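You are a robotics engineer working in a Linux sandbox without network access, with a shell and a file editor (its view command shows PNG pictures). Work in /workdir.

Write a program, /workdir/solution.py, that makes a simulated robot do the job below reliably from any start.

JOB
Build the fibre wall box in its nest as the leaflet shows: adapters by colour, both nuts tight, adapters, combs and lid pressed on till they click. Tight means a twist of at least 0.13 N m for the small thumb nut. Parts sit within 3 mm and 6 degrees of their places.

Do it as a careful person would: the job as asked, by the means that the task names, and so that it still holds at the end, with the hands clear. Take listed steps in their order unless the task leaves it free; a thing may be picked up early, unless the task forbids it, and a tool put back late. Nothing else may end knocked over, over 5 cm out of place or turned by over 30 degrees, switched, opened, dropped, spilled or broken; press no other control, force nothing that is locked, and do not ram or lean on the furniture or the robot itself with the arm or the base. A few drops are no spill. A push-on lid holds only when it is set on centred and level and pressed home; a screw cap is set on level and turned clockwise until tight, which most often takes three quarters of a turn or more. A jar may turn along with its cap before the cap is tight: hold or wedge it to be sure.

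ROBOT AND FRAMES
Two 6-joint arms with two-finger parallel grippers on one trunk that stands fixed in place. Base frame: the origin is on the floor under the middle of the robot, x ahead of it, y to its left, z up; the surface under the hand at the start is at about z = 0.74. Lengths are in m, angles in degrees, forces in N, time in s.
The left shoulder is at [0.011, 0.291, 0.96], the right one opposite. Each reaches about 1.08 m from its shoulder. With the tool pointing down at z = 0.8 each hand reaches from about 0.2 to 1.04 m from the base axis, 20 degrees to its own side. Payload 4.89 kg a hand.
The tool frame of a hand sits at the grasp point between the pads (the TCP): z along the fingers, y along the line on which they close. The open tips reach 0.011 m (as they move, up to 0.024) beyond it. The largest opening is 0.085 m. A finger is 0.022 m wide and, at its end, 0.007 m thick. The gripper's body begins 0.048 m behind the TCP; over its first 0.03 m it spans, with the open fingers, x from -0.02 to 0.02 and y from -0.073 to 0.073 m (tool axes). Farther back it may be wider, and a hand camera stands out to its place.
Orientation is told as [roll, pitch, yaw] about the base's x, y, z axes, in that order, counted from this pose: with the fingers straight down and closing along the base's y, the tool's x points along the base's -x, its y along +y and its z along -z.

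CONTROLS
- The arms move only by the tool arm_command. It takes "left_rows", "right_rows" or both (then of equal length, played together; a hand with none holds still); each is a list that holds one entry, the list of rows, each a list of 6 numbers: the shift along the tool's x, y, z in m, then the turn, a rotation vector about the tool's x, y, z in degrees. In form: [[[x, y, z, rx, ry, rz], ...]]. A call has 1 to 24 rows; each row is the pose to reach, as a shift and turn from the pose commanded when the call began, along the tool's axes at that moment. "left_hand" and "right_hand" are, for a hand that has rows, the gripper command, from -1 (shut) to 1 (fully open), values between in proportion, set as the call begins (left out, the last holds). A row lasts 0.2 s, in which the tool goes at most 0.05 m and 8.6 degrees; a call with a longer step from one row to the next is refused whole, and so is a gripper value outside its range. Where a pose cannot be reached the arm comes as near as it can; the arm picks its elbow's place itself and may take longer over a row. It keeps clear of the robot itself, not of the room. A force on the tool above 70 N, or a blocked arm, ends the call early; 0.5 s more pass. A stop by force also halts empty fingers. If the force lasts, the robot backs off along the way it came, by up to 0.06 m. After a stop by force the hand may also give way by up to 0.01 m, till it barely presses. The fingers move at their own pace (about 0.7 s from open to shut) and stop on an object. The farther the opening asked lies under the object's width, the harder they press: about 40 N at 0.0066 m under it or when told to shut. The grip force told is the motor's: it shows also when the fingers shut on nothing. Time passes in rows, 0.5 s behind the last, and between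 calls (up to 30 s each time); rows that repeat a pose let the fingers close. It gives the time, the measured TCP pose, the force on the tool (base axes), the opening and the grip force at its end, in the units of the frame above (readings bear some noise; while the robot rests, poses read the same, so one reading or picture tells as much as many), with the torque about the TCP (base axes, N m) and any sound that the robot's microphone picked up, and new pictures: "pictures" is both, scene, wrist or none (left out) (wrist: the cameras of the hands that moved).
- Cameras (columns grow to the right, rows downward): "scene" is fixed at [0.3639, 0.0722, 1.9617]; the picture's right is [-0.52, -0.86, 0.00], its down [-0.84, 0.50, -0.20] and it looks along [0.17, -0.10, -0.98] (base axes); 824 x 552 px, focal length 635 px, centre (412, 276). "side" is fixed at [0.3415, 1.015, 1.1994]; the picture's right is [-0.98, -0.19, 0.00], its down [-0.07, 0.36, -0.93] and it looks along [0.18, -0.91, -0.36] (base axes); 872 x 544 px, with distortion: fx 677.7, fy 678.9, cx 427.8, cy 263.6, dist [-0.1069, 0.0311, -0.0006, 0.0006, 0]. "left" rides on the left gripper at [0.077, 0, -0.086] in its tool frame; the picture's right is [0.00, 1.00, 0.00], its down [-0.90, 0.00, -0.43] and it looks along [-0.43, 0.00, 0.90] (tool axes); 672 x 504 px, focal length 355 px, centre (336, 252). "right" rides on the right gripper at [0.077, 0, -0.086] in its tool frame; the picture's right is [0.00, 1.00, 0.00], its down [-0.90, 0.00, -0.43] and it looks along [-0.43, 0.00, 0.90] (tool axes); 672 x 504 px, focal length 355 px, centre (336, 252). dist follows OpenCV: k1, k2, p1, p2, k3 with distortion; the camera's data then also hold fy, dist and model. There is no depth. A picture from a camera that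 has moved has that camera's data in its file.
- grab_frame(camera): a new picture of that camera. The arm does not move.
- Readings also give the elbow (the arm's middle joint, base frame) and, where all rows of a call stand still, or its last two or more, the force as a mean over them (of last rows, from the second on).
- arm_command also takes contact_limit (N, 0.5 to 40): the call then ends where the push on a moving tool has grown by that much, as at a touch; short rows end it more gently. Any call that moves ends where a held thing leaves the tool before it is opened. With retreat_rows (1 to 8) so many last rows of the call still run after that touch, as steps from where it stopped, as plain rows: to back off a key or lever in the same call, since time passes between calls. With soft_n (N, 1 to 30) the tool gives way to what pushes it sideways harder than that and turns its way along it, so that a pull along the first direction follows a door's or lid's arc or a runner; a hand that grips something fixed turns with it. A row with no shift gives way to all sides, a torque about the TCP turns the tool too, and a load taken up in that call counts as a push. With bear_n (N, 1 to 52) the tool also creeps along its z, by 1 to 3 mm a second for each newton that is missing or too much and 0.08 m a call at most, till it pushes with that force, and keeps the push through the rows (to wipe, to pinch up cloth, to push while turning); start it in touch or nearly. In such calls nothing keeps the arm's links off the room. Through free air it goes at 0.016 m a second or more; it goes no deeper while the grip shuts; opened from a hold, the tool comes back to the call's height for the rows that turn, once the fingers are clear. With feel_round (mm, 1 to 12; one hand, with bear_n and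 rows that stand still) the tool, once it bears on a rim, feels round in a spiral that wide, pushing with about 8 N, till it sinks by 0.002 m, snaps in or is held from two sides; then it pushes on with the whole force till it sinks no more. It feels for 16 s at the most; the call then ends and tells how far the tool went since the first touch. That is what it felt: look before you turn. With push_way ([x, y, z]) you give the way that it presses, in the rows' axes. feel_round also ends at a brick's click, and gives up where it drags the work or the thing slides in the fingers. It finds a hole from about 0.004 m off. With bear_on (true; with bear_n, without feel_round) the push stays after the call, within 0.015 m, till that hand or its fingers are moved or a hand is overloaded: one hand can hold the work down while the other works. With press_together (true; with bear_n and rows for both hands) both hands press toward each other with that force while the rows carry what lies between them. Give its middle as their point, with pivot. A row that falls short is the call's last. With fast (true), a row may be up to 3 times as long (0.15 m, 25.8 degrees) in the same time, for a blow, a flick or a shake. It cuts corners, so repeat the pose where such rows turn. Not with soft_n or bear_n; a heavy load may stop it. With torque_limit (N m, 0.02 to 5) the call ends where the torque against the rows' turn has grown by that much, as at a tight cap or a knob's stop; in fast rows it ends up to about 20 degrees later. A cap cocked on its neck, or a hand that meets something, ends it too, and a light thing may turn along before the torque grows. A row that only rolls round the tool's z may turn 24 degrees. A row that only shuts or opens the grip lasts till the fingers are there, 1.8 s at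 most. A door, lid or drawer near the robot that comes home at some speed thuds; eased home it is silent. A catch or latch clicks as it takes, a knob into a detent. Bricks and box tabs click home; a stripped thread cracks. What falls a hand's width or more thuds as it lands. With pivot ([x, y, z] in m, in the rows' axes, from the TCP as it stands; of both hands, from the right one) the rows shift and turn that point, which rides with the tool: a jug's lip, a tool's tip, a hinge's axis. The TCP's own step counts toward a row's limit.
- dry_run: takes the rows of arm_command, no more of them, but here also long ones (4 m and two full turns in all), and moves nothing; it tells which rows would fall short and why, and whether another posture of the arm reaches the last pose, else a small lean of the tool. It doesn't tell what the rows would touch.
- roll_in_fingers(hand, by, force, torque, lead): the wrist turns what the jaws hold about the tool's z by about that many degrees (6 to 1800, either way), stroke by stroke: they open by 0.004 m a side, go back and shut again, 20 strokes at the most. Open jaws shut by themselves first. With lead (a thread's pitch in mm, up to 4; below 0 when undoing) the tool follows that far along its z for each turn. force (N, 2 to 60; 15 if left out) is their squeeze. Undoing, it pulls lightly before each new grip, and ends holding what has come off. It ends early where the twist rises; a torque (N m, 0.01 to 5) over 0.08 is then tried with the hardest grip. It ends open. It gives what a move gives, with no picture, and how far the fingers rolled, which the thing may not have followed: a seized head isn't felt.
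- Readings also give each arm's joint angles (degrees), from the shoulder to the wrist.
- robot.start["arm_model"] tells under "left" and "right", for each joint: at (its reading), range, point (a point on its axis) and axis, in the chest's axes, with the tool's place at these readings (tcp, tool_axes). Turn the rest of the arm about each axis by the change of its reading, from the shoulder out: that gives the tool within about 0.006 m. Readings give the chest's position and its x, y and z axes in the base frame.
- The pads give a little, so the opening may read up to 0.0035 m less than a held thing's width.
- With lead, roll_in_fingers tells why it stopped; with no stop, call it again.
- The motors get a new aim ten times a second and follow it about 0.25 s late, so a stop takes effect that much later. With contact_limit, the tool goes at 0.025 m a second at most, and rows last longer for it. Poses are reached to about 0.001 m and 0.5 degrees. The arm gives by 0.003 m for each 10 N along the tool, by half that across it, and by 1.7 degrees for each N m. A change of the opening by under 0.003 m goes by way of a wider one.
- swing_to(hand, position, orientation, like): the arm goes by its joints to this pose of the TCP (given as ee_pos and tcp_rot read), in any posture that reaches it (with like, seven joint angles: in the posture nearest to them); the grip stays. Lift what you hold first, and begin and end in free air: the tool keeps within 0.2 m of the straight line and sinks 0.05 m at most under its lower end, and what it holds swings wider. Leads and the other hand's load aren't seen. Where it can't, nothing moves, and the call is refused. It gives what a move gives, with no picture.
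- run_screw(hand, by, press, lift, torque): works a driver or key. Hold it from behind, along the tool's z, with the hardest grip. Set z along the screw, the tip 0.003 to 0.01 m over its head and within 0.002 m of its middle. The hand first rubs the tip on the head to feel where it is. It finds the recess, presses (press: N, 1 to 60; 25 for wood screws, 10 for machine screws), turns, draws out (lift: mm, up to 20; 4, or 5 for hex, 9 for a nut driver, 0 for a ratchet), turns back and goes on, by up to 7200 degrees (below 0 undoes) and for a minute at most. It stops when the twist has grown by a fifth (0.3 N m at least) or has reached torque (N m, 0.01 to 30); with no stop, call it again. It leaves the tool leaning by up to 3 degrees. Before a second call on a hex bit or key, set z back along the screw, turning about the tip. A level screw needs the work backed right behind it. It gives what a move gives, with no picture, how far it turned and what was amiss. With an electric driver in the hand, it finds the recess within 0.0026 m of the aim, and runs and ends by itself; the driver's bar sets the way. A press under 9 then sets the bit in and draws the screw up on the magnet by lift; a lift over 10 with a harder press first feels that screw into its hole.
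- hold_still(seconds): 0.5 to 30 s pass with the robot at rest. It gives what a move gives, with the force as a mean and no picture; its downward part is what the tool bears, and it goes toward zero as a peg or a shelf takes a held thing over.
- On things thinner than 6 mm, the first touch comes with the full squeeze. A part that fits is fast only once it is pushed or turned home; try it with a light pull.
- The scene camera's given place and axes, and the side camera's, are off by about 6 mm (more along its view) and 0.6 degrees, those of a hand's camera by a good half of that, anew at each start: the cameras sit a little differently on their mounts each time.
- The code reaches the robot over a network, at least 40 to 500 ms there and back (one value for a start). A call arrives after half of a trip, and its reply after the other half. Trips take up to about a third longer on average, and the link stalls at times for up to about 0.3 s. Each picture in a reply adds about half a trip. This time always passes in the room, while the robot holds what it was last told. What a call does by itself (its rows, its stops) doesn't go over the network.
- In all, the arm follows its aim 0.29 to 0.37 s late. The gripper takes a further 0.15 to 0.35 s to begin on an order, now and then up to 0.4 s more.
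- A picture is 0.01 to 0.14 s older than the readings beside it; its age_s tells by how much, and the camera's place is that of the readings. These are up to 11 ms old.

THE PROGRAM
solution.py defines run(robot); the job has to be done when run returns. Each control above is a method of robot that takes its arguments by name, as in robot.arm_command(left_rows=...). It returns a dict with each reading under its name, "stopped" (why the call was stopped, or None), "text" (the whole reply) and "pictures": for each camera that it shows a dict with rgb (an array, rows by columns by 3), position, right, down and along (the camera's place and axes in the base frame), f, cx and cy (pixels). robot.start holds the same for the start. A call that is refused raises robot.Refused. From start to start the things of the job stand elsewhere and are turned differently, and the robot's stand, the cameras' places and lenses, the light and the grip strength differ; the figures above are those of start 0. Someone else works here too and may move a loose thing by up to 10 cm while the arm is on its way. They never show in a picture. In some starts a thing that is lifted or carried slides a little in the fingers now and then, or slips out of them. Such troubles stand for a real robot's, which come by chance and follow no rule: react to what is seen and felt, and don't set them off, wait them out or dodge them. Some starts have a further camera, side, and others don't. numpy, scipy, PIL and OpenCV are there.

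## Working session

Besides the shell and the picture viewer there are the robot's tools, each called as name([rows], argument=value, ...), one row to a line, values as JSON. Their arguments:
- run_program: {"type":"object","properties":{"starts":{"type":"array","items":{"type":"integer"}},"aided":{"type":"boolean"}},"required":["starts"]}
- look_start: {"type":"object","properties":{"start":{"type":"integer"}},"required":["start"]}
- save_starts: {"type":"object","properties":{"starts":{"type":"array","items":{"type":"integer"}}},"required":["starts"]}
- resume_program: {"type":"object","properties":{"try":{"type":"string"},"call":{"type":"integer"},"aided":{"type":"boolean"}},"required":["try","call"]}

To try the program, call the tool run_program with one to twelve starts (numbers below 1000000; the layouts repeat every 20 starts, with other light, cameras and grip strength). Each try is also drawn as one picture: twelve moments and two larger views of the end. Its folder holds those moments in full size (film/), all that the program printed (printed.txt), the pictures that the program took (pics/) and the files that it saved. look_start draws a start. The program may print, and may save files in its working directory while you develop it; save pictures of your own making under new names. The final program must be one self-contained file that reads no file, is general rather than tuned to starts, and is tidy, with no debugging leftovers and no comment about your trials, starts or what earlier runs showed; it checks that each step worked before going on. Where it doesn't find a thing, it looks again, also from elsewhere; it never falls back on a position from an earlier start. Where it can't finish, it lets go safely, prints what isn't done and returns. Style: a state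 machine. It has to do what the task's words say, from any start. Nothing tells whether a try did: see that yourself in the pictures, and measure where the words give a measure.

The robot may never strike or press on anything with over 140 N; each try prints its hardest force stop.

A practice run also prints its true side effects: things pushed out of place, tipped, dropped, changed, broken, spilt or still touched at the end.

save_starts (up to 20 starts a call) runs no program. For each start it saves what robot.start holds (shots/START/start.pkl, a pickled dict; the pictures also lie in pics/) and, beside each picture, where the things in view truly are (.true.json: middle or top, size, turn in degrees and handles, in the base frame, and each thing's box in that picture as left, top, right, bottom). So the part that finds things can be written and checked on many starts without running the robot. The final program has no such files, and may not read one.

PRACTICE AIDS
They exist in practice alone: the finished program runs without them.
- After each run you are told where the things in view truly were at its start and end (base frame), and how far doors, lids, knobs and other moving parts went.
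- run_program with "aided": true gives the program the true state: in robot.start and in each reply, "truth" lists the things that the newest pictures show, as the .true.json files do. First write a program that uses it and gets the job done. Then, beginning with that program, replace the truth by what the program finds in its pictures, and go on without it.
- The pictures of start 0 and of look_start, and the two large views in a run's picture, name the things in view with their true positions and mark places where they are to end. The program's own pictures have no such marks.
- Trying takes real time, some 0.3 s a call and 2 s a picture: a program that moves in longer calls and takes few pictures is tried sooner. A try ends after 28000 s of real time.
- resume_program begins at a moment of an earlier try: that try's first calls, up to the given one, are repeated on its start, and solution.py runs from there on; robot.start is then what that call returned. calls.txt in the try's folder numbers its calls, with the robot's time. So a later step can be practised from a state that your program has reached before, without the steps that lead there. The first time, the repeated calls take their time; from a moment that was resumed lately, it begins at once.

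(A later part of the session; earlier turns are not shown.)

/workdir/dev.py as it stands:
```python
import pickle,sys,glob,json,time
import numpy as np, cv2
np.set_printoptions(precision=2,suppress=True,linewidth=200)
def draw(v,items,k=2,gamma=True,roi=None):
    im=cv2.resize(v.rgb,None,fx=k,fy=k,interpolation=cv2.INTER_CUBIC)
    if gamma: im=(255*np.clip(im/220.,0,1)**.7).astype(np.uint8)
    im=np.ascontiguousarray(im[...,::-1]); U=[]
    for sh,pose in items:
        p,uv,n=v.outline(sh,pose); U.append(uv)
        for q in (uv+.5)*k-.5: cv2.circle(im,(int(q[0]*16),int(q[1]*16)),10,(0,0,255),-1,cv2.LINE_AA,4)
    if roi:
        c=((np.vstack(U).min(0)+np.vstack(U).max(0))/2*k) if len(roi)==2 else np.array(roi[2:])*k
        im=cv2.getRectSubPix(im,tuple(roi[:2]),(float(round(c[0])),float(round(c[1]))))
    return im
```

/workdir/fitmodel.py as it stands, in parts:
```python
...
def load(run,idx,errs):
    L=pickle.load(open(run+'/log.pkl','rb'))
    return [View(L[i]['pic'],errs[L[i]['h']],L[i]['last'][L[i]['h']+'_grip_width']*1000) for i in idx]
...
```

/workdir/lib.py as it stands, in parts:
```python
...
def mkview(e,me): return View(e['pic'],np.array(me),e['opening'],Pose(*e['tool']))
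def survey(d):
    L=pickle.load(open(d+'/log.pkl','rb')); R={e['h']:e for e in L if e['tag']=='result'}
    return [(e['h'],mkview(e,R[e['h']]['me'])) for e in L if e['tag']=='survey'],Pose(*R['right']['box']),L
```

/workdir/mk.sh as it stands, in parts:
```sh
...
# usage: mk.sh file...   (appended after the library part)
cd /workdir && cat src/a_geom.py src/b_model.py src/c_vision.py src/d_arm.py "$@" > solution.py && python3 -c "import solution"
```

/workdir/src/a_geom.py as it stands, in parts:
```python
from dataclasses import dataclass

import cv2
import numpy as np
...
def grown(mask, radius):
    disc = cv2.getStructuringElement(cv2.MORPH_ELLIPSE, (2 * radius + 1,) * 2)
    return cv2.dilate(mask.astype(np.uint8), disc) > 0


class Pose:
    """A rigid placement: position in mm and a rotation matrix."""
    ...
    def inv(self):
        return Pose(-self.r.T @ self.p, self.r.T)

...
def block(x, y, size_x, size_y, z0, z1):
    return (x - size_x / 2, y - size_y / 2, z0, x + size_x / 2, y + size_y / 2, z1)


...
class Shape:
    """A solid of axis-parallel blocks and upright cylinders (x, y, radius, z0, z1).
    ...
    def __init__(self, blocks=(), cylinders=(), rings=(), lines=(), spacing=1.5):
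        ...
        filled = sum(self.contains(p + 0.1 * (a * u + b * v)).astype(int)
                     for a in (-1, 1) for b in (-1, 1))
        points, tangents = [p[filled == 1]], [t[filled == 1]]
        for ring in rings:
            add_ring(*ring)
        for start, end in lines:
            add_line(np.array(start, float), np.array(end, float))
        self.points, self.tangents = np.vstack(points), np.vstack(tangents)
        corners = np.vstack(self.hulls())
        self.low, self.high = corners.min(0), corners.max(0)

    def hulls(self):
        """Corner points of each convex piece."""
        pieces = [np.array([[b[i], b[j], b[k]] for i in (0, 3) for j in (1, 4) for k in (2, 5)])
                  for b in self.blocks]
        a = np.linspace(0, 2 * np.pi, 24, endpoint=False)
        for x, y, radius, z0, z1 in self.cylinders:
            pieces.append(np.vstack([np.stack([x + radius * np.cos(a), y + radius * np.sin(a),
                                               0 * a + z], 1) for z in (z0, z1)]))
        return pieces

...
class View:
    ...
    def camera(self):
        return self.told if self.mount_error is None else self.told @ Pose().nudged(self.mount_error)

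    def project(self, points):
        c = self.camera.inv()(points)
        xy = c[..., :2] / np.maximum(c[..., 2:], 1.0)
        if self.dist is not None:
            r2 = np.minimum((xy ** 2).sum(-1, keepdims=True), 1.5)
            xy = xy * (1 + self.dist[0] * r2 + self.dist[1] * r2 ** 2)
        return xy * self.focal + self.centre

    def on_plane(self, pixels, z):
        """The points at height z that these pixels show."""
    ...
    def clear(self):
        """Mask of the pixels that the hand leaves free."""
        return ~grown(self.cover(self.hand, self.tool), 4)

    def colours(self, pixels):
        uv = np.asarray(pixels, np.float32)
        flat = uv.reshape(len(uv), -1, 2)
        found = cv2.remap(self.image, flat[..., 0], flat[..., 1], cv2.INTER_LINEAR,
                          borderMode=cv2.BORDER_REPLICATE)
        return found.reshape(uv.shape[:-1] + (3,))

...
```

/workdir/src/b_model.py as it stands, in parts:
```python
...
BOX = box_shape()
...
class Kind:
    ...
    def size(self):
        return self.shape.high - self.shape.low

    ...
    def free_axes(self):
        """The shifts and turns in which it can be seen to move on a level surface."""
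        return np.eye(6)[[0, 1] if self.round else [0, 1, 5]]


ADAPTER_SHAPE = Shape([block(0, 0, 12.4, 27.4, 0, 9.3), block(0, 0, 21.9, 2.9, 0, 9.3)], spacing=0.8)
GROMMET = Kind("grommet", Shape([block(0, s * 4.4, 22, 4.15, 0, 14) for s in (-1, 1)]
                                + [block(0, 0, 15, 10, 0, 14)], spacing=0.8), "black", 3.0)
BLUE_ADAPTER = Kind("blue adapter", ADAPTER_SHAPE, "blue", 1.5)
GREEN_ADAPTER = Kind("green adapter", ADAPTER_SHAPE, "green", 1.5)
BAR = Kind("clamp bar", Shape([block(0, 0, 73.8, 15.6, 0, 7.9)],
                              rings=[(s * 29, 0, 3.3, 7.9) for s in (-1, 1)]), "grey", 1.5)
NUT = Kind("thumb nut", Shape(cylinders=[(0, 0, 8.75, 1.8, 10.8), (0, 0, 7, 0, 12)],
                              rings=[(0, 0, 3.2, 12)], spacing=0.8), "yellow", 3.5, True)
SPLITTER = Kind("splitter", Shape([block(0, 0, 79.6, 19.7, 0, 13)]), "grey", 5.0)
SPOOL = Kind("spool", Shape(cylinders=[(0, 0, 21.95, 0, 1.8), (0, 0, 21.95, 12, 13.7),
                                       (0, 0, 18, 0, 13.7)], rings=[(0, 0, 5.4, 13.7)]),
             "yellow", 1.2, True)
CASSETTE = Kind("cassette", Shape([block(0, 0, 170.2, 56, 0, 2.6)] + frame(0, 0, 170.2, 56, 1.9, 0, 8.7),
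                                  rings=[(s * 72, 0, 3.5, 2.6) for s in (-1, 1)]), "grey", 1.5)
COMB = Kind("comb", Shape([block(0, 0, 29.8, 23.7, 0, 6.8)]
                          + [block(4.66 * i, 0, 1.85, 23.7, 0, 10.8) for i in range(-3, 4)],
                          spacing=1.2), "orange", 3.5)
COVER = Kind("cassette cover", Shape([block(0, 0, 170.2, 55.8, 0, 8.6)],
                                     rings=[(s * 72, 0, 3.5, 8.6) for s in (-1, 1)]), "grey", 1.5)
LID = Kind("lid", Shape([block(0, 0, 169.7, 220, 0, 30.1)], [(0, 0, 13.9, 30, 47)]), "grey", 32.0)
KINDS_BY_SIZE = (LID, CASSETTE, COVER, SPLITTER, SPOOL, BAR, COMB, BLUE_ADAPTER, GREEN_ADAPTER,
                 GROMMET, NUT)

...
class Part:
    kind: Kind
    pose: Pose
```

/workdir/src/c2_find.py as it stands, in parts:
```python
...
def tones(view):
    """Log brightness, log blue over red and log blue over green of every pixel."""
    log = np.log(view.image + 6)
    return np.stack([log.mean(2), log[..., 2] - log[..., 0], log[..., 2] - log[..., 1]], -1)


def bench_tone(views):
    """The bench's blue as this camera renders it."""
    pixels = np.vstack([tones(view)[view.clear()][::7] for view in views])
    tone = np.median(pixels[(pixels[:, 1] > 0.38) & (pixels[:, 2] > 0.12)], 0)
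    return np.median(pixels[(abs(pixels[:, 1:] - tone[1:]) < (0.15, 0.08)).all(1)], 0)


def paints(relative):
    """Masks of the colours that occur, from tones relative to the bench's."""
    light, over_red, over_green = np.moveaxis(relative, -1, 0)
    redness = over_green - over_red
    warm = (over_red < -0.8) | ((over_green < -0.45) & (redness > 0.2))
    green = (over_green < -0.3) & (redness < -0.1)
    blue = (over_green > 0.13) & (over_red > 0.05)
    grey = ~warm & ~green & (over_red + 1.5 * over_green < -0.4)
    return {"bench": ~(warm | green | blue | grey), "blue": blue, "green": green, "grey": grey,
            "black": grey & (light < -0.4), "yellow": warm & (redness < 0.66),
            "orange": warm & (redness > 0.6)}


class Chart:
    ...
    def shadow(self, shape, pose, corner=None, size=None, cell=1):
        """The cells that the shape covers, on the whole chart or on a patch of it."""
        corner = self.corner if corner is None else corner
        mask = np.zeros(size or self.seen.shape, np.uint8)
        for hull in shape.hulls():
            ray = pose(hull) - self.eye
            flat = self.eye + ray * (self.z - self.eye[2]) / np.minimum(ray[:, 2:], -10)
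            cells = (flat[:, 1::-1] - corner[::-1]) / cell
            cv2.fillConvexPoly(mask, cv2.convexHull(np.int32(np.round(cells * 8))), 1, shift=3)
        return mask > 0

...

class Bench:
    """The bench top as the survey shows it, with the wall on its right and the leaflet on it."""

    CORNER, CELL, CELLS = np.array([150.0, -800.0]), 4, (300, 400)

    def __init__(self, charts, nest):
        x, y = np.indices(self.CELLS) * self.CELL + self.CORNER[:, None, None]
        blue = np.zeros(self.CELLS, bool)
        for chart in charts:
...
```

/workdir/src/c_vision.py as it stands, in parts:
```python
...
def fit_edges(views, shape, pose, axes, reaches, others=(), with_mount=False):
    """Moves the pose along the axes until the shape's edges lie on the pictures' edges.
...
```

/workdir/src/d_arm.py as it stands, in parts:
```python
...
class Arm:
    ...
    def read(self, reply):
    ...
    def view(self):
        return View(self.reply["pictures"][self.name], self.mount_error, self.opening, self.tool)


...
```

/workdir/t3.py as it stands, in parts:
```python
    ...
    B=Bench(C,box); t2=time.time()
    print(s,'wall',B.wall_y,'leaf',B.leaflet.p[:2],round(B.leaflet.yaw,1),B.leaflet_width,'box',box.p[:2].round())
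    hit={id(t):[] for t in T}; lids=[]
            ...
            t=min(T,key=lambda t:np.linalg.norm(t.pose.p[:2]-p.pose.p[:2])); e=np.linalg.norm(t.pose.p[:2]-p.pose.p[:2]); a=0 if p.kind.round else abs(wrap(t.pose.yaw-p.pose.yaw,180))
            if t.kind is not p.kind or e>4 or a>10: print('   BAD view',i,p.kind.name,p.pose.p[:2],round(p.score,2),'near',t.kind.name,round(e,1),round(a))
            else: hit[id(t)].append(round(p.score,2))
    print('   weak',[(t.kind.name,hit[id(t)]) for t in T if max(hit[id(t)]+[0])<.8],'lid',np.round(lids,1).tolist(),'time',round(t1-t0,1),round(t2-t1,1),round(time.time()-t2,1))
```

View /workdir/v/a.png

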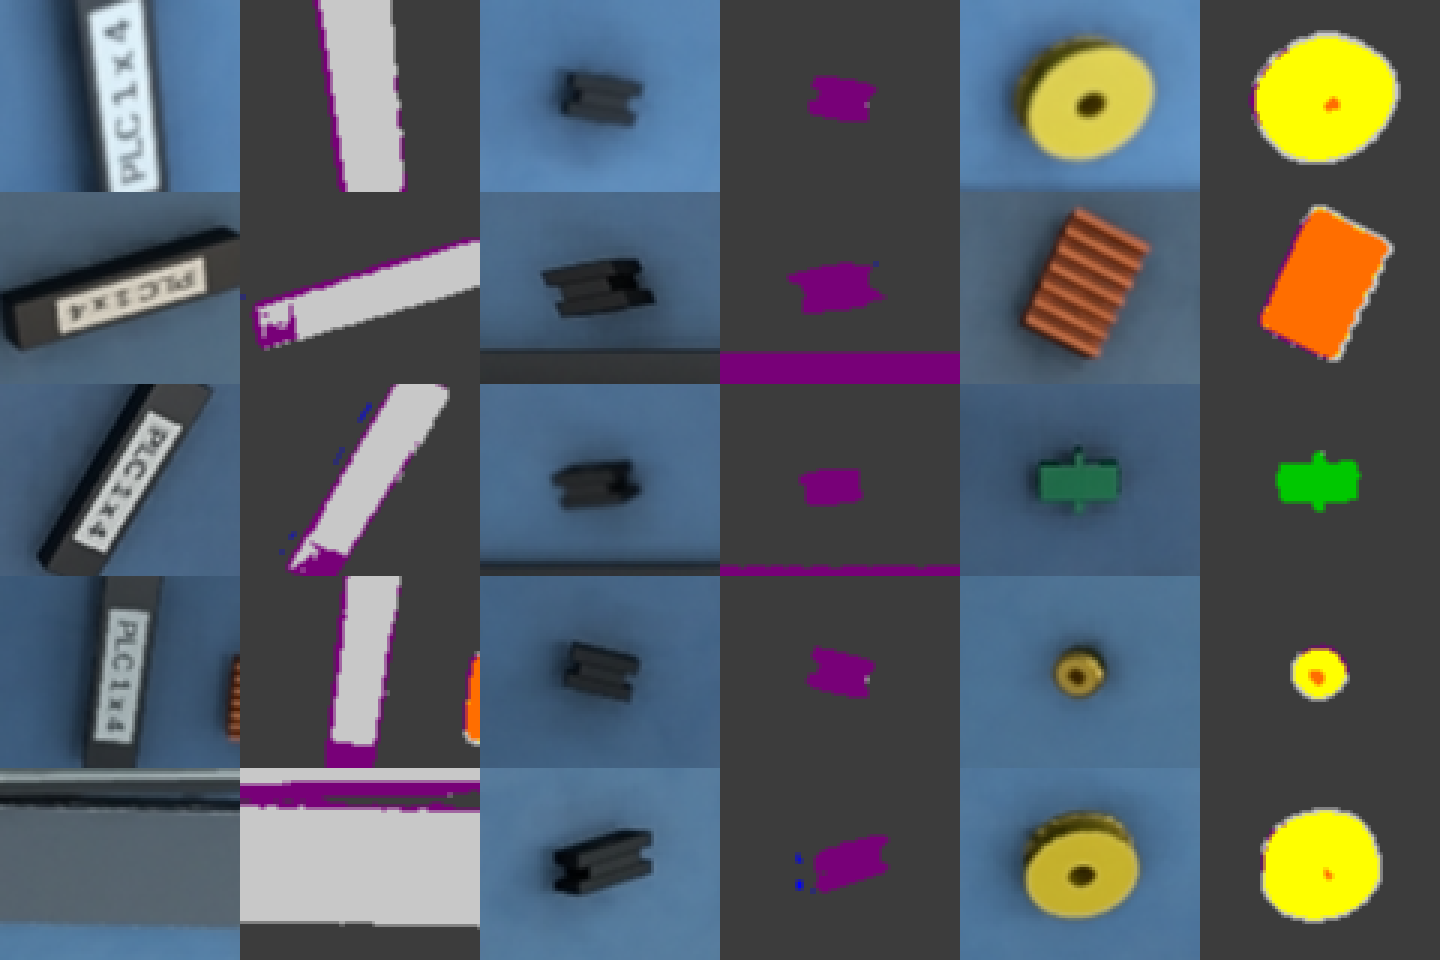

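```bash
cd /workdir && python3 - <<'EOF'
s=open('src/c2_find.py').read()
a=s.index("    grey = ~warm"); b=s.index("class Bench:")
s=s[:a]+'''    grey = ~warm & ~green & ((over_red + 1.5 * over_green < -0.4) | (light < -0.9))
    return {"bench": ~(warm | green | blue | grey), "blue": blue, "green": green, "grey": grey,
            "black": grey & (light < -0.1), "yellow": warm & (redness < 0.66),
            "orange": warm & (redness > 0.6)}


class Chart:
    """A picture laid out on a level plane, one cell to the mm, rows along x."""

    def __init__(self, view, tone, z):
        self.view, self.z, self.eye = view, z, view.camera.p
        radius = 1.6 * (self.eye[2] - z)
        ground = view.on_plane(np.argwhere(view.clear()[::8, ::8])[:, ::-1] * 8, z)[:, :2]
        ground = ground[np.linalg.norm(ground - self.eye[:2], axis=1) < radius]
        self.corner = np.floor(ground.min(0)) - 10
        x, y = np.indices(np.int32(np.ptp(ground, axis=0) + 20)) + self.corner[:, None, None]
        uv = view.project(np.stack([x, y, 0 * x + z], -1)).astype(np.float32)
        relative = cv2.remap(tones(view) - np.float32(tone), uv, None, cv2.INTER_LINEAR)
        self.seen = cv2.remap(np.uint8(view.clear()), uv, None, cv2.INTER_NEAREST) > 0
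        self.seen &= np.hypot(x - self.eye[0], y - self.eye[1]) < radius
        self.light = relative[..., 0]
        self.paints = paints(relative)
        self.taken = np.zeros_like(self.seen)

    def shadow(self, shape, pose, corner=None, size=None, cell=1):
        """The cells that the shape covers, on the whole chart or on a patch of it."""
        corner = self.corner if corner is None else corner
        mask = np.zeros(size or self.seen.shape, np.uint8)
        for hull in shape.hulls():
            ray = pose(hull) - self.eye
            flat = self.eye + ray * (self.z - self.eye[2]) / np.minimum(ray[:, 2:], -10)
            cells = (flat[:, 1::-1] - corner[::-1]) / cell
            cv2.fillConvexPoly(mask, cv2.convexHull(np.int32(np.round(cells * 8))), 1, shift=3)
        return mask > 0

    def take(self, shape, pose):
        self.taken |= grown(self.shadow(shape, pose), 2)

    def share(self, part, paint):
        """How much of the part's place has this paint, and how much of it is in sight."""
        place = self.shadow(part.kind.shape, part.pose)
        in_sight = place & self.seen
        if not in_sight.any():
            return 0.0, 0.0
        return self.paints[paint][in_sight].mean(), in_sight.sum() / place.sum()

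    def match(self, kind, cells):
        """The best place for this kind around some cells of its paint: score and pose."""
        cell = int(np.clip(kind.size[1] / 25, 1, 4))
        half = int((0.6 * np.hypot(*kind.size[:2]) + 1.3 * kind.size[2] + 8) / cell)
        margin = half * cell
        low, high = cells.min(0) - margin, cells.max(0) + margin + 1
        middle = self.corner + np.round(cells.mean(0))
        rows, columns = np.ix_(*[np.arange(a, b, cell) for a, b in zip(low, high)])
        inside_chart = (rows >= 0) & (rows < len(self.seen)) & (columns >= 0) & (columns < len(self.seen.T))
        window = (rows % len(self.seen), columns % len(self.seen.T))
        known = np.float32(inside_chart & self.seen[window] & ~self.taken[window])
        painted, bare = [known * (2 * np.float32(self.paints[paint][window]) - 1)
                         for paint in (kind.paint, "bench")]
        best = (-1.0, None)
        for yaw in (0,) if kind.round else range(0, 180, 4 if kind.size[0] > 50 else 6):
            body = self.shadow(kind.shape, Pose.flat(*middle, self.z, yaw), middle - margin,
                               (2 * half + 1,) * 2, cell)
            inside, ring = ~grown(~body, 1), grown(body, 4) & ~grown(body, 2 if cell == 1 else 1)
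            score = sum(cv2.matchTemplate(signed, np.float32(mask / mask.sum()), cv2.TM_CCORR) / 2
                        for signed, mask in ((painted, inside), (bare, ring)))
            score = score + 0.2 * (cv2.matchTemplate(painted, np.float32(body / body.sum()), cv2.TM_CCORR) - 1)
            if score.max() > best[0]:
                at = np.array(np.unravel_index(score.argmax(), score.shape))
                best = (float(score.max()),
                        Pose.flat(*(self.corner + low + margin + at * cell), self.z, yaw))
        return best

    def shade_fits(self, part):
        """Tells the grey parts of like size apart by their brightness."""
        light = self.light[self.shadow(part.kind.shape, part.pose) & self.seen]
        if part.kind in (CASSETTE, COVER):
            return (np.percentile(light, 40) > 0.2) == (part.kind is CASSETTE)
        if part.kind in (SPLITTER, BAR):
            return (np.percentile(light, 35) < -0.1) == (part.kind is SPLITTER)
        return True

    def find_parts(self):
        """The parts that lie on the chart's plane outside the taken cells."""
        parts = []
        by_the_edge = grown(~self.seen, 4)
        for kind in KINDS_BY_SIZE:
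            area = kind.size[0] * kind.size[1]
            mask = self.paints[kind.paint] & self.seen & ~self.taken
            _, labels, stats, _ = cv2.connectedComponentsWithStats(np.uint8(~grown(~grown(mask, 1), 2)))
            for label, (left, top, width, height, count) in enumerate(stats[1:], 1):
                if not (0.3 if area < 1000 else 0.55) * area < count < 7 * area:
                    continue
                cells = np.argwhere(labels[top:top + height, left:left + width] == label) + (top, left)
                if area < 1000 and by_the_edge[tuple(cells.T)].any():
                    continue
                while len(cells) > 0.3 * area:
                    score, pose = self.match(kind, cells)
                    if score < 0.62 or not self.shade_fits(Part(kind, pose)):
                        break
                    parts.append(Part(kind, pose))
                    parts[-1].score = score
                    self.take(kind.shape, pose)
                    cells = cells[~self.taken[tuple(cells.T)]]
        return parts


'''+s[b:]
open('src/c2_find.py','w').write(s)
s=open('src/a_geom.py').read()
s=s.replace('''        corners = np.vstack(self.hulls())
''','''        self.hulls = self.convex_pieces()
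        corners = np.vstack(self.hulls)
''').replace("def hulls(self):","def convex_pieces(self):").replace("shape.hulls()","shape.hulls")
open('src/a_geom.py','w').write(s)
EOF
sed -i 's/shape.hulls()/shape.hulls/' src/c2_find.py; sed -i 's/e>4 or a>10/e>6 or a>12/' t3.py; python3 t3.py
```

```text
21 wall -628.0 leaf [925.88  14.  ] 0.5 356.0 box [697.  -5.]
   BAD view 2 clamp bar [935. 181.] 0.64 near cassette cover 178.0 1
   BAD view 5 green adapter [ 800. -286.] 0.65 near green adapter 2.0 20
   weak [('grommet', [0.76]), ('grommet', [0.68])] lid [[792.0, 277.0, 160.0, 0.7], [789.0, 278.0, 160.0, 0.9], [788.0, 275.0, 164.0, 0.9]] time 1.1 0.1 23.8
23 wall -576.0 leaf [985.62  44.  ] 0.5 408.0 box [747.  45.]
   weak [('grommet', [])] lid [[837.0, 311.0, -0.0, 1.0], [838.0, 308.0, -0.0, 0.9]] time 0.9 0.0 27.8
24 wall -628.0 leaf [975.83  20.  ] 0.5 360.0 box [747.  -5.]
   weak [('thumb nut', [0.76])] lid [[783.0, 275.0, 24.0, 0.7], [788.0, 276.0, 24.0, 0.9], [783.0, 275.0, 24.0, 0.8]] time 0.9 0.1 27.4
26 wall -576.0 leaf [970.17  30.  ] 3.5 380.0 box [747.  45.]
   weak [('thumb nut', [0.76]), ('thumb nut', [0.79])] lid [[788.0, 316.0, 96.0, 0.6], [792.0, 318.0, 96.0, 0.9], [790.0, 317.0, 96.0, 0.9]] time 0.9 0.1 28.4
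27 wall -628.0 leaf [972.67 -76.  ] -1.0 360.0 box [747.  -5.]
   weak [('grommet', [0.78]), ('clamp bar', [0.79, 0.75]), ('green adapter', [0.66])] lid [[796.0, 384.0, 144.0, 0.7], [795.0, 388.0, 140.0, 0.8]] time 0.8 0.1 28.9
29 wall -628.0 leaf [1022.78   20.  ] 3.5 392.0 box [797.  -5.]
   weak [('green adapter', [0.64]), ('thumb nut', [0.7])] lid [[865.0, 289.0, 176.0, 0.9], [863.0, 289.0, 176.0, 0.9]] time 1.0 0.1 23.3
32 wall -580.0 leaf [879.3  16. ] 2.5 376.0 box [647.  45.]
   BAD view 5 grommet [ 786. -226.] 0.75 near grommet 1.0 18
   weak [('green adapter', [0.64]), ('thumb nut', [0.79])] lid [[753.0, 289.0, 176.0, 0.9], [753.0, 291.0, -0.0, 0.8]] time 1.1 0.1 25.3
34 wall -576.0 leaf [986.47  54.  ] -0.5 388.0 box [747.  45.]
   BAD view 4 grommet [ 572. -270.] 0.65 near splitter 32.1 90
   BAD view 5 grommet [ 668. -263.] 0.77 near grommet 2.0 14
   BAD view 5 grommet [ 801. -399.] 0.79 near grommet 3.2 13
   weak [('grommet', [0.79]), ('thumb nut', [0.76]), ('thumb nut', [0.79])] lid [[790.0, 289.0, 96.0, 0.6], [794.0, 285.0, 96.0, 0.9], [789.0, 285.0, 96.0, 0.8]] time 1.1 0.1 29.0
38 wall -628.0 leaf [1037.97   -4.  ] -0.5 416.0 box [797.  -5.]
   BAD view 4 grommet [ 871. -293.] 0.74 near grommet 1.0 22
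   BAD view 5 grommet [ 870. -292.] 0.71 near grommet 1.0 22
   weak [('grommet', [0.76]), ('cassette cover', [0.74, 0.76])] lid [[846.0, 229.0, 80.0, 0.8], [844.0, 231.0, 80.0, 0.8]] time 1.0 0.1 28.4
```

```bash
cd /workdir && cat > t5.py <<'EOF'
from lib import *
import cProfile,pstats
V,box,L=survey('runs/008_start34'); tone={h:bench_tone([v for g,v in V if g==h]) for h in('left','right')}
C=[Chart(v,tone[h],box.p[2]) for h,v in V]
for c in C: c.take(BOX,box)
old=Chart.match
def m(self,kind,cells):
    t=time.time(); r=old(self,kind,cells); print(kind.name,len(cells),np.ptp(cells,axis=0),round(r[0],2),round(time.time()-t,2)); return r
Chart.match=m
C[4].find_parts()
print(cv2.getNumThreads())
EOF
python3 t5.py
```

```text
lid 37337 [433 164] 0.3 0.4
cassette 37337 [433 164] 0.43 0.32
cassette 6372 [ 80 153] 0.5 0.38
cassette 10486 [178 144] 0.97 0.39
cassette 18074 [181 134] 0.55 0.44
cassette cover 37337 [433 164] 0.43 0.27
cassette cover 6372 [ 80 153] 0.5 0.29
cassette cover 18074 [181 134] 0.54 0.4
splitter 6372 [ 80 153] 0.49 0.71
splitter 1561 [ 16 117] 0.25 0.63
spool 1070 [26 48] 0.53 0.01
spool 1793 [50 44] 0.98 0.01
clamp bar 6372 [ 80 153] 0.52 0.77
clamp bar 1561 [ 16 117] 0.42 0.52
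comb 762 [31 37] 0.98 0.21
blue adapter 428 [22 30] 0.98 0.11
blue adapter 454 [29 26] 0.98 0.15
green adapter 381 [28 18] 0.85 0.16
green adapter 381 [28 19] 0.81 0.16
grommet 239 [21 18] 0.65 0.15
grommet 211 [14 19] 0.79 0.13
grommet 310 [19 23] 0.74 0.13
grommet 91 [40  5] -0.43 0.13
grommet 152 [17 12] -0.8 0.15
thumb nut 124 [15 11] -0.83 0.01
2
```

```bash
cd /workdir && python3 - <<'EOF'
s=open('src/c2_find.py').read()
a=s.index("        best = (-1.0, None)\n        for yaw in (0,)"); b=s.index("    def shade_fits")
s=s[:a]+'''
        def best_at(yaw):
            body = self.shadow(kind.shape, Pose.flat(*middle, self.z, yaw), middle - margin,
                               (2 * half + 1,) * 2, cell)
            core, ring = ~grown(~body, 1), grown(body, 4) & ~grown(body, 2 if cell == 1 else 1)
            score = sum(cv2.matchTemplate(signed, np.float32(weights), cv2.TM_CCORR) for signed, weights in
                        ((painted, 0.35 * core / core.sum() + 0.15 * body / body.sum()),
                         (bare, 0.5 * ring / ring.sum())))
            at = np.array(np.unravel_index(score.argmax(), score.shape))
            return float(score.max()), Pose.flat(*(self.corner + low + margin + at * cell), self.z, yaw)

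        if kind.round:
            return best_at(0)
        best = max(map(best_at, range(0, 180, 15)), key=itemgetter(0))
        for step in (7, 3.5, 1.5) if best[0] > 0.35 else ():
            best = max(best, best_at(best[1].yaw - step), best_at(best[1].yaw + step), key=itemgetter(0))
        return best

'''+s[b:]
s=s.replace('''            "black": grey & (light < -0.1), "yellow": warm & (redness < 0.66),
            "orange": warm & (redness > 0.6)}''','''            "yellow": warm & (redness < 0.66), "orange": warm & (redness > 0.6)}''')
s=s.replace('''        if part.kind in (SPLITTER, BAR):
            return (np.percentile(light, 35) < -0.1) == (part.kind is SPLITTER)''','''        if part.kind in (SPLITTER, GROMMET, BAR):
            return (np.percentile(light, 35) < -0.1) == (part.kind is not BAR)''')
s=s.replace("< count < 7 * area","< count < (6 if area < 1000 else 3.5) * area").replace("score < 0.62","score < 0.68")
open('src/c2_find.py','w').write(s)
s=open('src/a_geom.py').read().replace("import dataclass\n","import dataclass\nfrom operator import itemgetter\n"); open('src/a_geom.py','w').write(s)
s=open('src/b_model.py').read().replace('"black"','"grey"'); open('src/b_model.py','w').write(s)
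s=open('t3.py').read().replace("c.take(BOX,box)","c.take(BOX,box); c.take(Shape([block(250,0,500,B.leaflet_width+20,0,1)],spacing=1000),B.leaflet)").replace("[(t.kind.name,hit","[(t.kind.name,t.pose.p[:2],hit"); open('t3.py','w').write(s)
EOF
python3 t3.py
```

```text
21 wall -628.0 leaf [925.88  14.  ] 0.5 356.0 box [697.  -5.]
   BAD view 5 green adapter [ 800. -286.] 0.76 near green adapter 2.0 22
   weak [('grommet', array([ 527., -151.]), [0.78])] lid [[792.0, 277.0, 161.5, 0.8], [793.0, 278.0, 163.0, 0.9], [788.0, 275.0, 163.5, 0.9]] time 1.3 0.1 9.0
23 wall -576.0 leaf [985.62  44.  ] 0.5 408.0 box [747.  45.]
   weak [('grommet', array([538., 129.]), [0.69])] lid [[837.0, 311.0, -0.0, 1.0], [838.0, 308.0, -0.0, 0.9]] time 1.4 0.1 6.7
24 wall -628.0 leaf [975.83  20.  ] 0.5 360.0 box [747.  -5.]
   BAD view 3 clamp bar [1130. -183.] 0.69 near splitter 220.2 76
   weak [] lid [[787.0, 275.0, 24.5, 0.7], [788.0, 276.0, 24.5, 0.9], [783.0, 275.0, 23.0, 0.8]] time 1.3 0.1 9.5
26 wall -576.0 leaf [970.17  30.  ] 3.5 380.0 box [747.  45.]
   weak [] lid [[792.0, 316.0, 95.5, 0.7], [792.0, 318.0, 95.0, 1.0], [786.0, 317.0, 93.5, 0.9]] time 1.1 0.1 6.8
27 wall -628.0 leaf [972.67 -76.  ] -1.0 360.0 box [747.  -5.]
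   BAD view 5 grommet [ 640. -255.] 0.71 near grommet 1.0 14
   weak [('green adapter', array([ 704., -144.]), [0.7])] lid [[796.0, 384.0, 143.0, 0.8], [795.0, 388.0, 143.5, 0.9]] time 1.2 0.1 7.6
29 wall -628.0 leaf [1022.78   20.  ] 3.5 392.0 box [797.  -5.]
   weak [('green adapter', array([ 802., -148.]), [0.7]), ('thumb nut', array([541., 149.]), [0.79])] lid [[865.0, 289.0, -3.5, 0.9], [863.0, 289.0, -3.5, 0.9]] time 1.1 0.1 5.7
32 wall -580.0 leaf [879.3  16. ] 2.5 376.0 box [647.  45.]
   weak [('green adapter', array([725., -97.]), [0.7])] lid [[753.0, 289.0, -3.5, 0.9], [753.0, 290.0, -1.5, 0.8]] time 1.1 0.1 7.3
34 wall -576.0 leaf [986.47  54.  ] -0.5 388.0 box [747.  45.]
   BAD view 1 splitter [611.  70.] 0.68 near clamp bar 1.4 3
   BAD view 5 grommet [ 668. -263.] 0.83 near grommet 2.0 14
   BAD view 5 grommet [ 801. -399.] 0.85 near grommet 3.2 13
   weak [] lid [[790.0, 289.0, 98.0, 0.7], [794.0, 289.0, 98.0, 0.9], [789.0, 289.0, 98.5, 0.9]] time 1.1 0.1 6.1
38 wall -628.0 leaf [1037.97   -4.  ] -0.5 416.0 box [797.  -5.]
   BAD view 5 grommet [643. -44.] 0.81 near grommet 2.2 20
   BAD view 5 grommet [ 870. -292.] 0.79 near grommet 1.0 22
   weak [('cassette cover', array([933.,  -6.]), [0.76, 0.77])] lid [[846.0, 229.0, 80.0, 0.8], [844.0, 231.0, 80.5, 0.8]] time 1.1 0.1 6.0
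```

```bash
cd /workdir && python3 - <<'EOF'
s=open('src/c2_find.py').read()
a=s.index("    def shade_fits"); b=s.index("class Bench:")
s=s[:a]+'''    def shade_fits(self, kind, pose):
        """Tells the grey parts of like size apart by their brightness."""
        light = self.light[self.shadow(kind.shape, pose) & self.seen]
        if kind in (CASSETTE, COVER):
            return (np.percentile(light, 40) > 0.2) == (kind is CASSETTE)
        if kind in (SPLITTER, BAR):
            label, ends = [np.median(self.view.colours(self.view.project(pose(
                [(s * x, y, kind.size[2]) for s in (-1, 1) for x in places for y in (-4, 0, 4)]))))
                for places in ((4, 10, 16, 21), (33, 35))]
            return (label > 1.5 * ends and np.percentile(light, 25) < 0) == (kind is SPLITTER)
        return kind is not GROMMET or np.median(light) < -0.1

    def find_parts(self):
        """The parts that lie on the chart's plane outside the taken cells."""
        parts = []
        by_the_edge = grown(~self.seen, 4)
        for paint in ("grey", "yellow", "orange", "blue", "green"):
            mask = self.paints[paint] & self.seen & ~self.taken
            _, labels, stats, _ = cv2.connectedComponentsWithStats(np.uint8(~grown(~grown(mask, 1), 2)))
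            for label in 1 + np.argsort(-stats[1:, 4]):
                left, top, width, height, _ = stats[label]
                cells = np.argwhere(labels[top:top + height, left:left + width] == label) + (top, left)
                cut_off = by_the_edge[tuple(cells.T)].any()
                while True:
                    cells = cells[~self.taken[tuple(cells.T)]]
                    found = [(*self.match(kind, cells), kind) for kind in KINDS
                             if kind.paint == paint and kind.may_cover(len(cells), cut_off)]
                    found = [f for f in found if f[0] > 0.68 and self.shade_fits(f[2], f[1])]
                    if not found:
                        break
                    score, pose, kind = max(found, key=itemgetter(0))
                    parts.append(Part(kind, pose, score))
                    self.take(kind.shape, pose)
        return parts


'''+s[b:]
s=s.replace('''                         for paint in (kind.paint, "bench")]
''','''                         for paint in (kind.paint, "bench")]
        bare += 0.7 * (inside_chart & self.taken[window])
''')
open('src/c2_find.py','w').write(s)
s=open('src/b_model.py').read()
s=s.replace("KINDS_BY_SIZE = (LID, CASSETTE, COVER, SPLITTER, SPOOL, BAR, COMB, BLUE_ADAPTER, GREEN_ADAPTER,\n                 GROMMET, NUT)","KINDS = (GROMMET, BLUE_ADAPTER, GREEN_ADAPTER, BAR, NUT, SPLITTER, SPOOL, CASSETTE, COMB, COVER, LID)")
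s=s.replace('''    pose: Pose
''','''    pose: Pose
    score: float = 1.0
''')
s=s.replace('''[0, 1, 5]]

''','''[0, 1, 5]]

    def may_cover(self, area, cut_off):
        """Whether a patch of this area can hold such a part. Small parts must be in full view."""
        own = self.size[0] * self.size[1]
        return (0.35 * own < area < 6 * own and not cut_off) if own < 1000 else 0.55 * own < area < 4 * own

''')
open('src/b_model.py','w').write(s)
EOF
python3 t3.py | cut -c1-230
cat > t6.py <<'EOF'
from lib import *
K={k.name.split()[-1]:k for k in KINDS}
for d in ('006','007'):
  L=pickle.load(open(f'runs/{d}_start0/log.pkl','rb'))
  for e in L:
    if 'held' not in e or e['opening']<3: continue
    k=K[e['tag'].split()[-1]]; v=mkview(e,e['me']); held=Pose(*e['held']); T=v.tool
    ax=np.array([np.r_[T.r[:,0],0,0,0],np.r_[T.r[:,2],0,0,0],np.r_[0,0,0,T.r[:,1]]])
    P,sup=fit_edges([v],k.shape,T@held,ax,(5,3,2,1.5,1.5))
    h=T.inv()@P; print(e['tag'][:14].ljust(14),(h.p-held.p)[[0,2]],np.round(Rotation.from_matrix(h.r@held.r.T).as_rotvec(degrees=True)[1],1),round(sup,2),end=' | ' if 'closed' in e['tag'] else '\n')
EOF
python3 t6.py
```

```text
21 wall -628.0 leaf [925.88  14.  ] 0.5 356.0 box [697.  -5.]
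   BAD view 0 clamp bar [967. 211.] 0.78 near cassette cover 220.5 89
   BAD view 0 clamp bar [1052.  212.] 0.78 near cassette cover 277.7 89
   BAD view 1 clamp bar [966. 212.] 0.79 near cassette cover 220.8 89
   BAD view 1 clamp bar [1072.  212.] 0.78 near cassette cover 293.0 89
   BAD view 5 grommet [ 740. -208.] 0.83 near splitter 25.3 3
   BAD view 5 green adapter [ 800. -286.] 0.76 near green adapter 2.0 22
   weak [('grommet', array([ 527., -151.]), [0.78])] lid [[792.0, 277.0, 161.5, 0.8], [793.0, 278.0, 163.0, 0.9], [788.0, 275.0, 163.5, 0.9]] time 1.0 0.1 8.1
23 wall -576.0 leaf [985.62  44.  ] 0.5 408.0 box [747.  45.]
   weak [('grommet', array([538., 129.]), [0.69])] lid [[837.0, 311.0, -0.0, 1.0], [838.0, 308.0, -0.0, 0.9]] time 0.9 0.1 5.9
24 wall -628.0 leaf [975.83  20.  ] 0.5 360.0 box [747.  -5.]
   BAD view 0 clamp bar [1119.  219.] 0.76 near cassette cover 341.6 87
   BAD view 0 clamp bar [1011.  218.] 0.74 near cassette cover 287.9 87
   BAD view 1 clamp bar [1119.  219.] 0.75 near cassette cover 341.6 87
   BAD view 1 clamp bar [1011.  218.] 0.73 near cassette cover 287.9 87
   BAD view 3 clamp bar [1130. -183.] 0.83 near splitter 220.2 76
   BAD view 3 clamp bar [1019. -185.] 0.78 near splitter 135.7 78
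   BAD view 4 clamp bar [1018. -185.] 0.75 near splitter 135.1 76
   BAD view 4 clamp bar [1104. -184.] 0.78 near splitter 197.8 76
   weak [] lid [[787.0, 275.0, 24.5, 0.8], [788.0, 276.0, 24.5, 0.9], [783.0, 271.0, 23.0, 0.9]] time 0.8 0.0 8.3
26 wall -576.0 leaf [970.17  30.  ] 3.5 380.0 box [747.  45.]
   BAD view 3 clamp bar [1133. -167.] 0.69 near cassette 279.9 72
   BAD view 4 clamp bar [1134. -167.] 0.7 near cassette 280.9 72
   BAD view 4 clamp bar [1024. -174.] 0.69 near cassette 175.8 72
   weak [] lid [[792.0, 316.0, 95.5, 0.7], [792.0, 318.0, 95.0, 1.0], [786.0, 317.0, 93.5, 0.9]] time 0.7 0.1 7.2
27 wall -628.0 leaf [972.67 -76.  ] -1.0 360.0 box [747.  -5.]
   BAD view 0 cassette [1062.  131.] 0.71 near clamp bar 265.0 39
   BAD view 1 cassette [1063.  131.] 0.71 near clamp bar 266.0 39
   BAD view 5 grommet [ 640. -255.] 0.71 near grommet 1.0 14
   weak [] lid [[796.0, 384.0, 143.0, 0.8], [795.0, 388.0, 143.5, 0.9]] time 1.0 0.1 7.0
29 wall -628.0 leaf [1022.78   20.  ] 3.5 392.0 box [797.  -5.]
   weak [('thumb nut', array([541., 149.]), [0.79])] lid [[865.0, 289.0, -3.5, 0.9], [863.0, 289.0, -3.5, 0.9]] time 0.8 0.1 5.5
32 wall -580.0 leaf [879.3  16. ] 2.5 376.0 box [647.  45.]
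   BAD view 0 clamp bar [1020.  230.] 0.79 near cassette cover 281.3 78
   BAD view 0 clamp bar [909. 224.] 0.76 near cassette cover 202.9 78
   BAD view 1 clamp bar [1019.  230.] 0.8 near cassette cover 280.5 78
   BAD view 1 clamp bar [908. 224.] 0.77 near cassette cover 202.4 78
   weak [] lid [[753.0, 289.0, -3.5, 0.9], [753.0, 290.0, -1.5, 0.9]] time 0.8 0.1 6.4
34 wall -576.0 leaf [986.47  54.  ] -0.5 388.0 box [747.  45.]
   BAD view 3 clamp bar [1133. -158.] 0.68 near cassette 201.5 35
   BAD view 3 clamp bar [1026. -157.] 0.68 near cassette 135.9 34
   BAD view 4 clamp bar [1026. -158.] 0.7 near cassette 135.0 34
   BAD view 4 clamp bar [1113. -158.] 0.69 near cassette 186.2 35
   BAD view 5 grommet [ 801. -399.] 0.85 near grommet 3.2 13
   BAD view 5 grommet [ 668. -263.] 0.83 near grommet 2.0 14
   weak [] lid [[790.0, 285.0, 98.0, 0.7], [790.0, 285.0, 98.0, 0.9], [789.0, 285.0, 98.0, 0.9]] time 0.8 0.1 8.3
38 wall -628.0 leaf [1037.97   -4.  ] -0.5 416.0 box [797.  -5.]
   BAD view 5 grommet [ 870. -292.] 0.79 near grommet 1.0 22
   BAD view 5 grommet [643. -44.] 0.81 near grommet 2.2 20
   weak [] lid [[850.0, 229.0, 80.5, 0.9], [844.0, 231.0, 80.5, 0.9]] time 0.9 0.1 6.2
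closed grommet [-1.24  1.96] 0.4 0.9 | above grommet  [-1.17  2.21] -0.9 0.81
closed grommet [-1.33  1.28] -0.0 0.54 | above grommet  [-0.38  1.44] -0.5 0.76
closed blue ad [-3.3   4.06] -2.6 0.86 | above blue ada [-1.72  2.88] -2.3 0.94
closed green a [-1.56  1.98] -6.4 0.85 | above green ad [-1.76  2.76] -3.3 0.93
closed green a [-1.07  0.65] -4.2 0.99 | above green ad [-1.69  0.45] -11.8 0.83
closed bar     [-0.13 -0.32] 0.2 0.81 | above bar      [-1.61  3.52] -2.4 0.86
closed nut     [ 0.67 -1.31] -1.3 0.53 | above nut      [ 0.19 -1.72] -4.3 0.66
closed bar     [ 0.04 -0.12] 0.4 0.84 | above bar      [-1.52  3.48] -2.0 0.82
closed nut     [-0.48  0.31] -0.8 0.61 | above nut      [-0.03 -0.9 ] -2.8 0.66
closed nut     [ 0.73 -2.21] -2.5 0.63 | above nut      [ 1.16 -3.24] -2.1 0.6
closed splitte [-2.48  3.18] -1.6 0.75 | above splitter [ 1.83 -1.84] 2.0 0.78
closed spool   [-1.4   1.57] -1.4 0.84 | above spool    [-1.82  2.91] -1.9 0.75
closed spool   [-1.32  1.78] -1.4 0.74 | above spool    [-1.22  1.23] -1.2 0.76
closed cassett [ 0.06 -0.14] -0.2 0.99 | above cassette [0.47 0.21] -0.1 0.98
closed comb    [-0.29  0.06] -0.0 0.98 | above comb     [-0.44  0.93] -1.1 0.85
closed comb    [-0.42  0.74] -0.4 0.91 | above comb     [-0.37  0.23] -0.3 0.9
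closed cover   [0.54 0.07] -0.2 0.86 | above cover    [0.86 0.46] -0.0 0.9
```

```bash
cd /workdir && python3 - <<'EOF'
s=open('src/c2_find.py').read()
a=s.index("class Bench:")
s=s[:a]+'''class Leaflet:
    """The leaflet's tent: origin in the middle of its front foot, leaning back along x."""

    def __init__(self, pose, width):
        self.pose, self.half_width = pose, width / 2 + 6
        self.hulls = [np.array([(x, s * self.half_width, z) for s in (-1, 1)
                                for x, z in ((-2, 0), (148, 262), (300, 0))])]

    def heights(self, x, y):
        local = self.pose.inv()(np.stack([x, y, 0 * x], -1))
        return np.where(abs(local[..., 1]) < self.half_width, np.clip(1.8 * (local[..., 0] + 3), 0, 270), 0)


class Bench:
    """The bench top as the survey shows it, with the wall on its right and the leaflet on it."""

    CORNER, CELL, CELLS = np.array([150.0, -800.0]), 4, (300, 400)

    def __init__(self, charts, nest):
        x, y = np.indices(self.CELLS) * self.CELL + self.CORNER[:, None, None]
        blue = np.zeros(self.CELLS, bool)
        for chart in charts:
            blue |= ndimage.map_coordinates(chart.paints["bench"] & chart.seen,
                                            [x - chart.corner[0], y - chart.corner[1]], order=0)
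        labels, _ = ndimage.label(ndimage.binary_opening(blue))
        top = labels == 1 + np.bincount(labels.ravel())[1:].argmax()
        self.top = ndimage.binary_fill_holes(top)
        beside = top.any(1) & (abs(x[:, 0] - nest.p[0]) < 200)
        self.wall_y = float(np.median(np.where(top, y, np.inf).min(1)[beside]))
        self.leaflet = self.find_leaflet(y[0], np.where(top, x, 0).max(0), nest)

    def find_leaflet(self, y, end_x, nest):
        """Its foot is the straight line on which the blue ends behind the nest."""
        behind = (end_x > nest.p[0] + 100) & (end_x < nest.p[0] + 330) & (abs(y - nest.p[1]) < 400)
        lines = [(np.sum(behind & (abs(end_x + y * slope - level) < 3)), slope, level)
                 for slope in np.arange(-0.25, 0.25, 0.01) for level in nest.p[0] + np.arange(100, 330, 2)]
        count, slope, level = max(lines)
        if count < 30:
            return None
        foot = level - y * slope
        runs, _ = ndimage.label(~self.holds(np.stack([foot + 12, y], 1)))
        span = y[runs == np.bincount(runs[behind & (abs(end_x - foot) < 3)]).argmax()]
        return Leaflet(Pose.flat(level - span.mean() * slope, span.mean(), nest.p[2],
                                 np.degrees(np.arctan(slope))), np.ptp(span) + self.CELL)

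    def holds(self, points):
        """Which of these points are over the bench top."""
        return ndimage.map_coordinates(self.top, ((points[:, :2] - self.CORNER) / self.CELL).T, order=0)
'''
open('src/c2_find.py','w').write(s)
s=open('t3.py').read().replace("c.take(Shape([block(250,0,500,B.leaflet_width+20,0,1)],spacing=1000),B.leaflet)","c.take(B.leaflet,B.leaflet.pose)").replace("B.leaflet.p[:2],round(B.leaflet.yaw,1),B.leaflet_width","B.leaflet.pose.p[:2],round(B.leaflet.pose.yaw,1),B.leaflet.half_width"); open('t3.py','w').write(s)
s=open('t6.py').read()
s=s.replace("    ax=np","    ray=(T@held)(k.size*(0,0,.5))-v.camera.p; d=np.cross(T.r[:,1],ray); d/=np.linalg.norm(d)\n    ax=np.array([np.r_[d,0,0,0]]+([np.r_[0,0,0,T.r[:,1]]] if k.size[0]>60 else []))\n    #ax=np").replace("(h.p-held.p)[[0,2]]","round((P.p-(T@held).p)@d,2)")
open('t6.py','w').write(s)
EOF
python3 t3.py | cut -c1-130; python3 t6.py
```

```text
21 wall -628.0 leaf [926.9   8. ] 0.6 216.0 box [697.  -5.]
   BAD view 5 grommet [ 740. -208.] 0.83 near splitter 25.3 3
   BAD view 5 green adapter [ 800. -286.] 0.76 near green adapter 2.0 22
   weak [('grommet', array([ 527., -151.]), [0.78])] lid [[792.0, 277.0, 161.5, 0.8], [793.0, 278.0, 163.0, 0.9], [788.0, 275.0, 1
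23 wall -576.0 leaf [986.63  46.  ] 0.6 218.0 box [747.  45.]
   weak [('grommet', array([538., 129.]), [0.69])] lid [[837.0, 311.0, -0.0, 1.0], [838.0, 308.0, -0.0, 0.9]] time 0.8 0.1 5.5
24 wall -628.0 leaf [976.73  16.  ] 1.1 216.0 box [747.  -5.]
   weak [] lid [[787.0, 275.0, 24.5, 0.8], [788.0, 276.0, 24.5, 0.9], [783.0, 271.0, 23.0, 0.9]] time 0.8 0.1 6.9
26 wall -576.0 leaf [971.53  28.  ] 3.4 216.0 box [747.  45.]
   weak [] lid [[792.0, 316.0, 95.5, 0.7], [792.0, 318.0, 95.0, 1.0], [786.0, 317.0, 93.5, 0.9]] time 0.8 0.1 6.2
27 wall -628.0 leaf [972.9 -52. ] 0.0 216.0 box [747.  -5.]
   BAD view 5 grommet [ 640. -255.] 0.71 near grommet 1.0 14
   weak [] lid [[796.0, 384.0, 143.0, 0.8], [795.0, 388.0, 143.5, 0.9]] time 1.0 0.2 6.8
29 wall -628.0 leaf [1021.65   20.  ] 3.4 216.0 box [797.  -5.]
   weak [('thumb nut', array([541., 149.]), [0.79])] lid [[865.0, 289.0, -3.5, 0.9], [863.0, 289.0, -3.5, 0.9]] time 0.9 0.2 7.0
32 wall -580.0 leaf [878.04  20.  ] 2.9 216.0 box [647.  45.]
   weak [] lid [[749.0, 289.0, -3.5, 0.9], [753.0, 290.0, -1.5, 0.9]] time 1.0 0.1 5.7
34 wall -576.0 leaf [986.04  46.  ] 0.6 218.0 box [747.  45.]
   BAD view 5 grommet [ 801. -399.] 0.85 near grommet 3.2 13
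   BAD view 5 grommet [ 668. -263.] 0.83 near grommet 2.0 14
   weak [] lid [[790.0, 285.0, 98.0, 0.7], [790.0, 285.0, 98.0, 0.9], [789.0, 285.0, 98.0, 0.9]] time 0.8 0.1 6.2
38 wall -628.0 leaf [1036.98   -4.  ] 0.0 216.0 box [797.  -5.]
   BAD view 5 grommet [ 870. -292.] 0.79 near grommet 1.0 22
   BAD view 5 grommet [643. -44.] 0.81 near grommet 2.2 20
   weak [] lid [[850.0, 229.0, 80.5, 0.9], [844.0, 231.0, 80.5, 0.9]] time 0.8 0.2 6.7
closed grommet -0.01 0.0 0.85 | above grommet  0.42 0.0 0.74
closed grommet -0.34 0.0 0.58 | above grommet  0.58 0.0 0.74
closed blue ad 0.07 0.0 0.75 | above blue ada 0.58 0.0 0.91
closed green a 0.41 0.0 0.8 | above green ad 0.55 0.0 0.86
closed green a -0.2 0.0 0.86 | above green ad -0.24 0.0 0.78
closed bar     -0.29 0.1 0.8 | above bar      0.7 -0.1 0.76
closed nut     0.07 0.0 0.55 | above nut      -0.26 0.0 0.56
closed bar     -0.03 0.3 0.85 | above bar      0.73 0.2 0.69
closed nut     -0.1 0.0 0.61 | above nut      -0.03 0.0 0.63
closed nut     -0.18 0.0 0.63 | above nut      -0.48 0.0 0.57
closed splitte -0.13 0.8 0.7 | above splitter 0.48 0.5 0.6
closed spool   -0.02 0.0 0.72 | above spool    0.43 0.0 0.62
closed spool   -0.04 0.0 0.69 | above spool    -0.05 0.0 0.73
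closed cassett 0.08 -0.2 0.99 | above cassette 0.57 -0.1 0.98
closed comb    -0.2 0.0 0.99 | above comb     0.31 0.0 0.84
closed comb    0.13 0.0 0.89 | above comb     -0.14 0.0 0.91
closed cover   0.65 -0.2 0.86 | above cover    1.07 0.0 0.92
```

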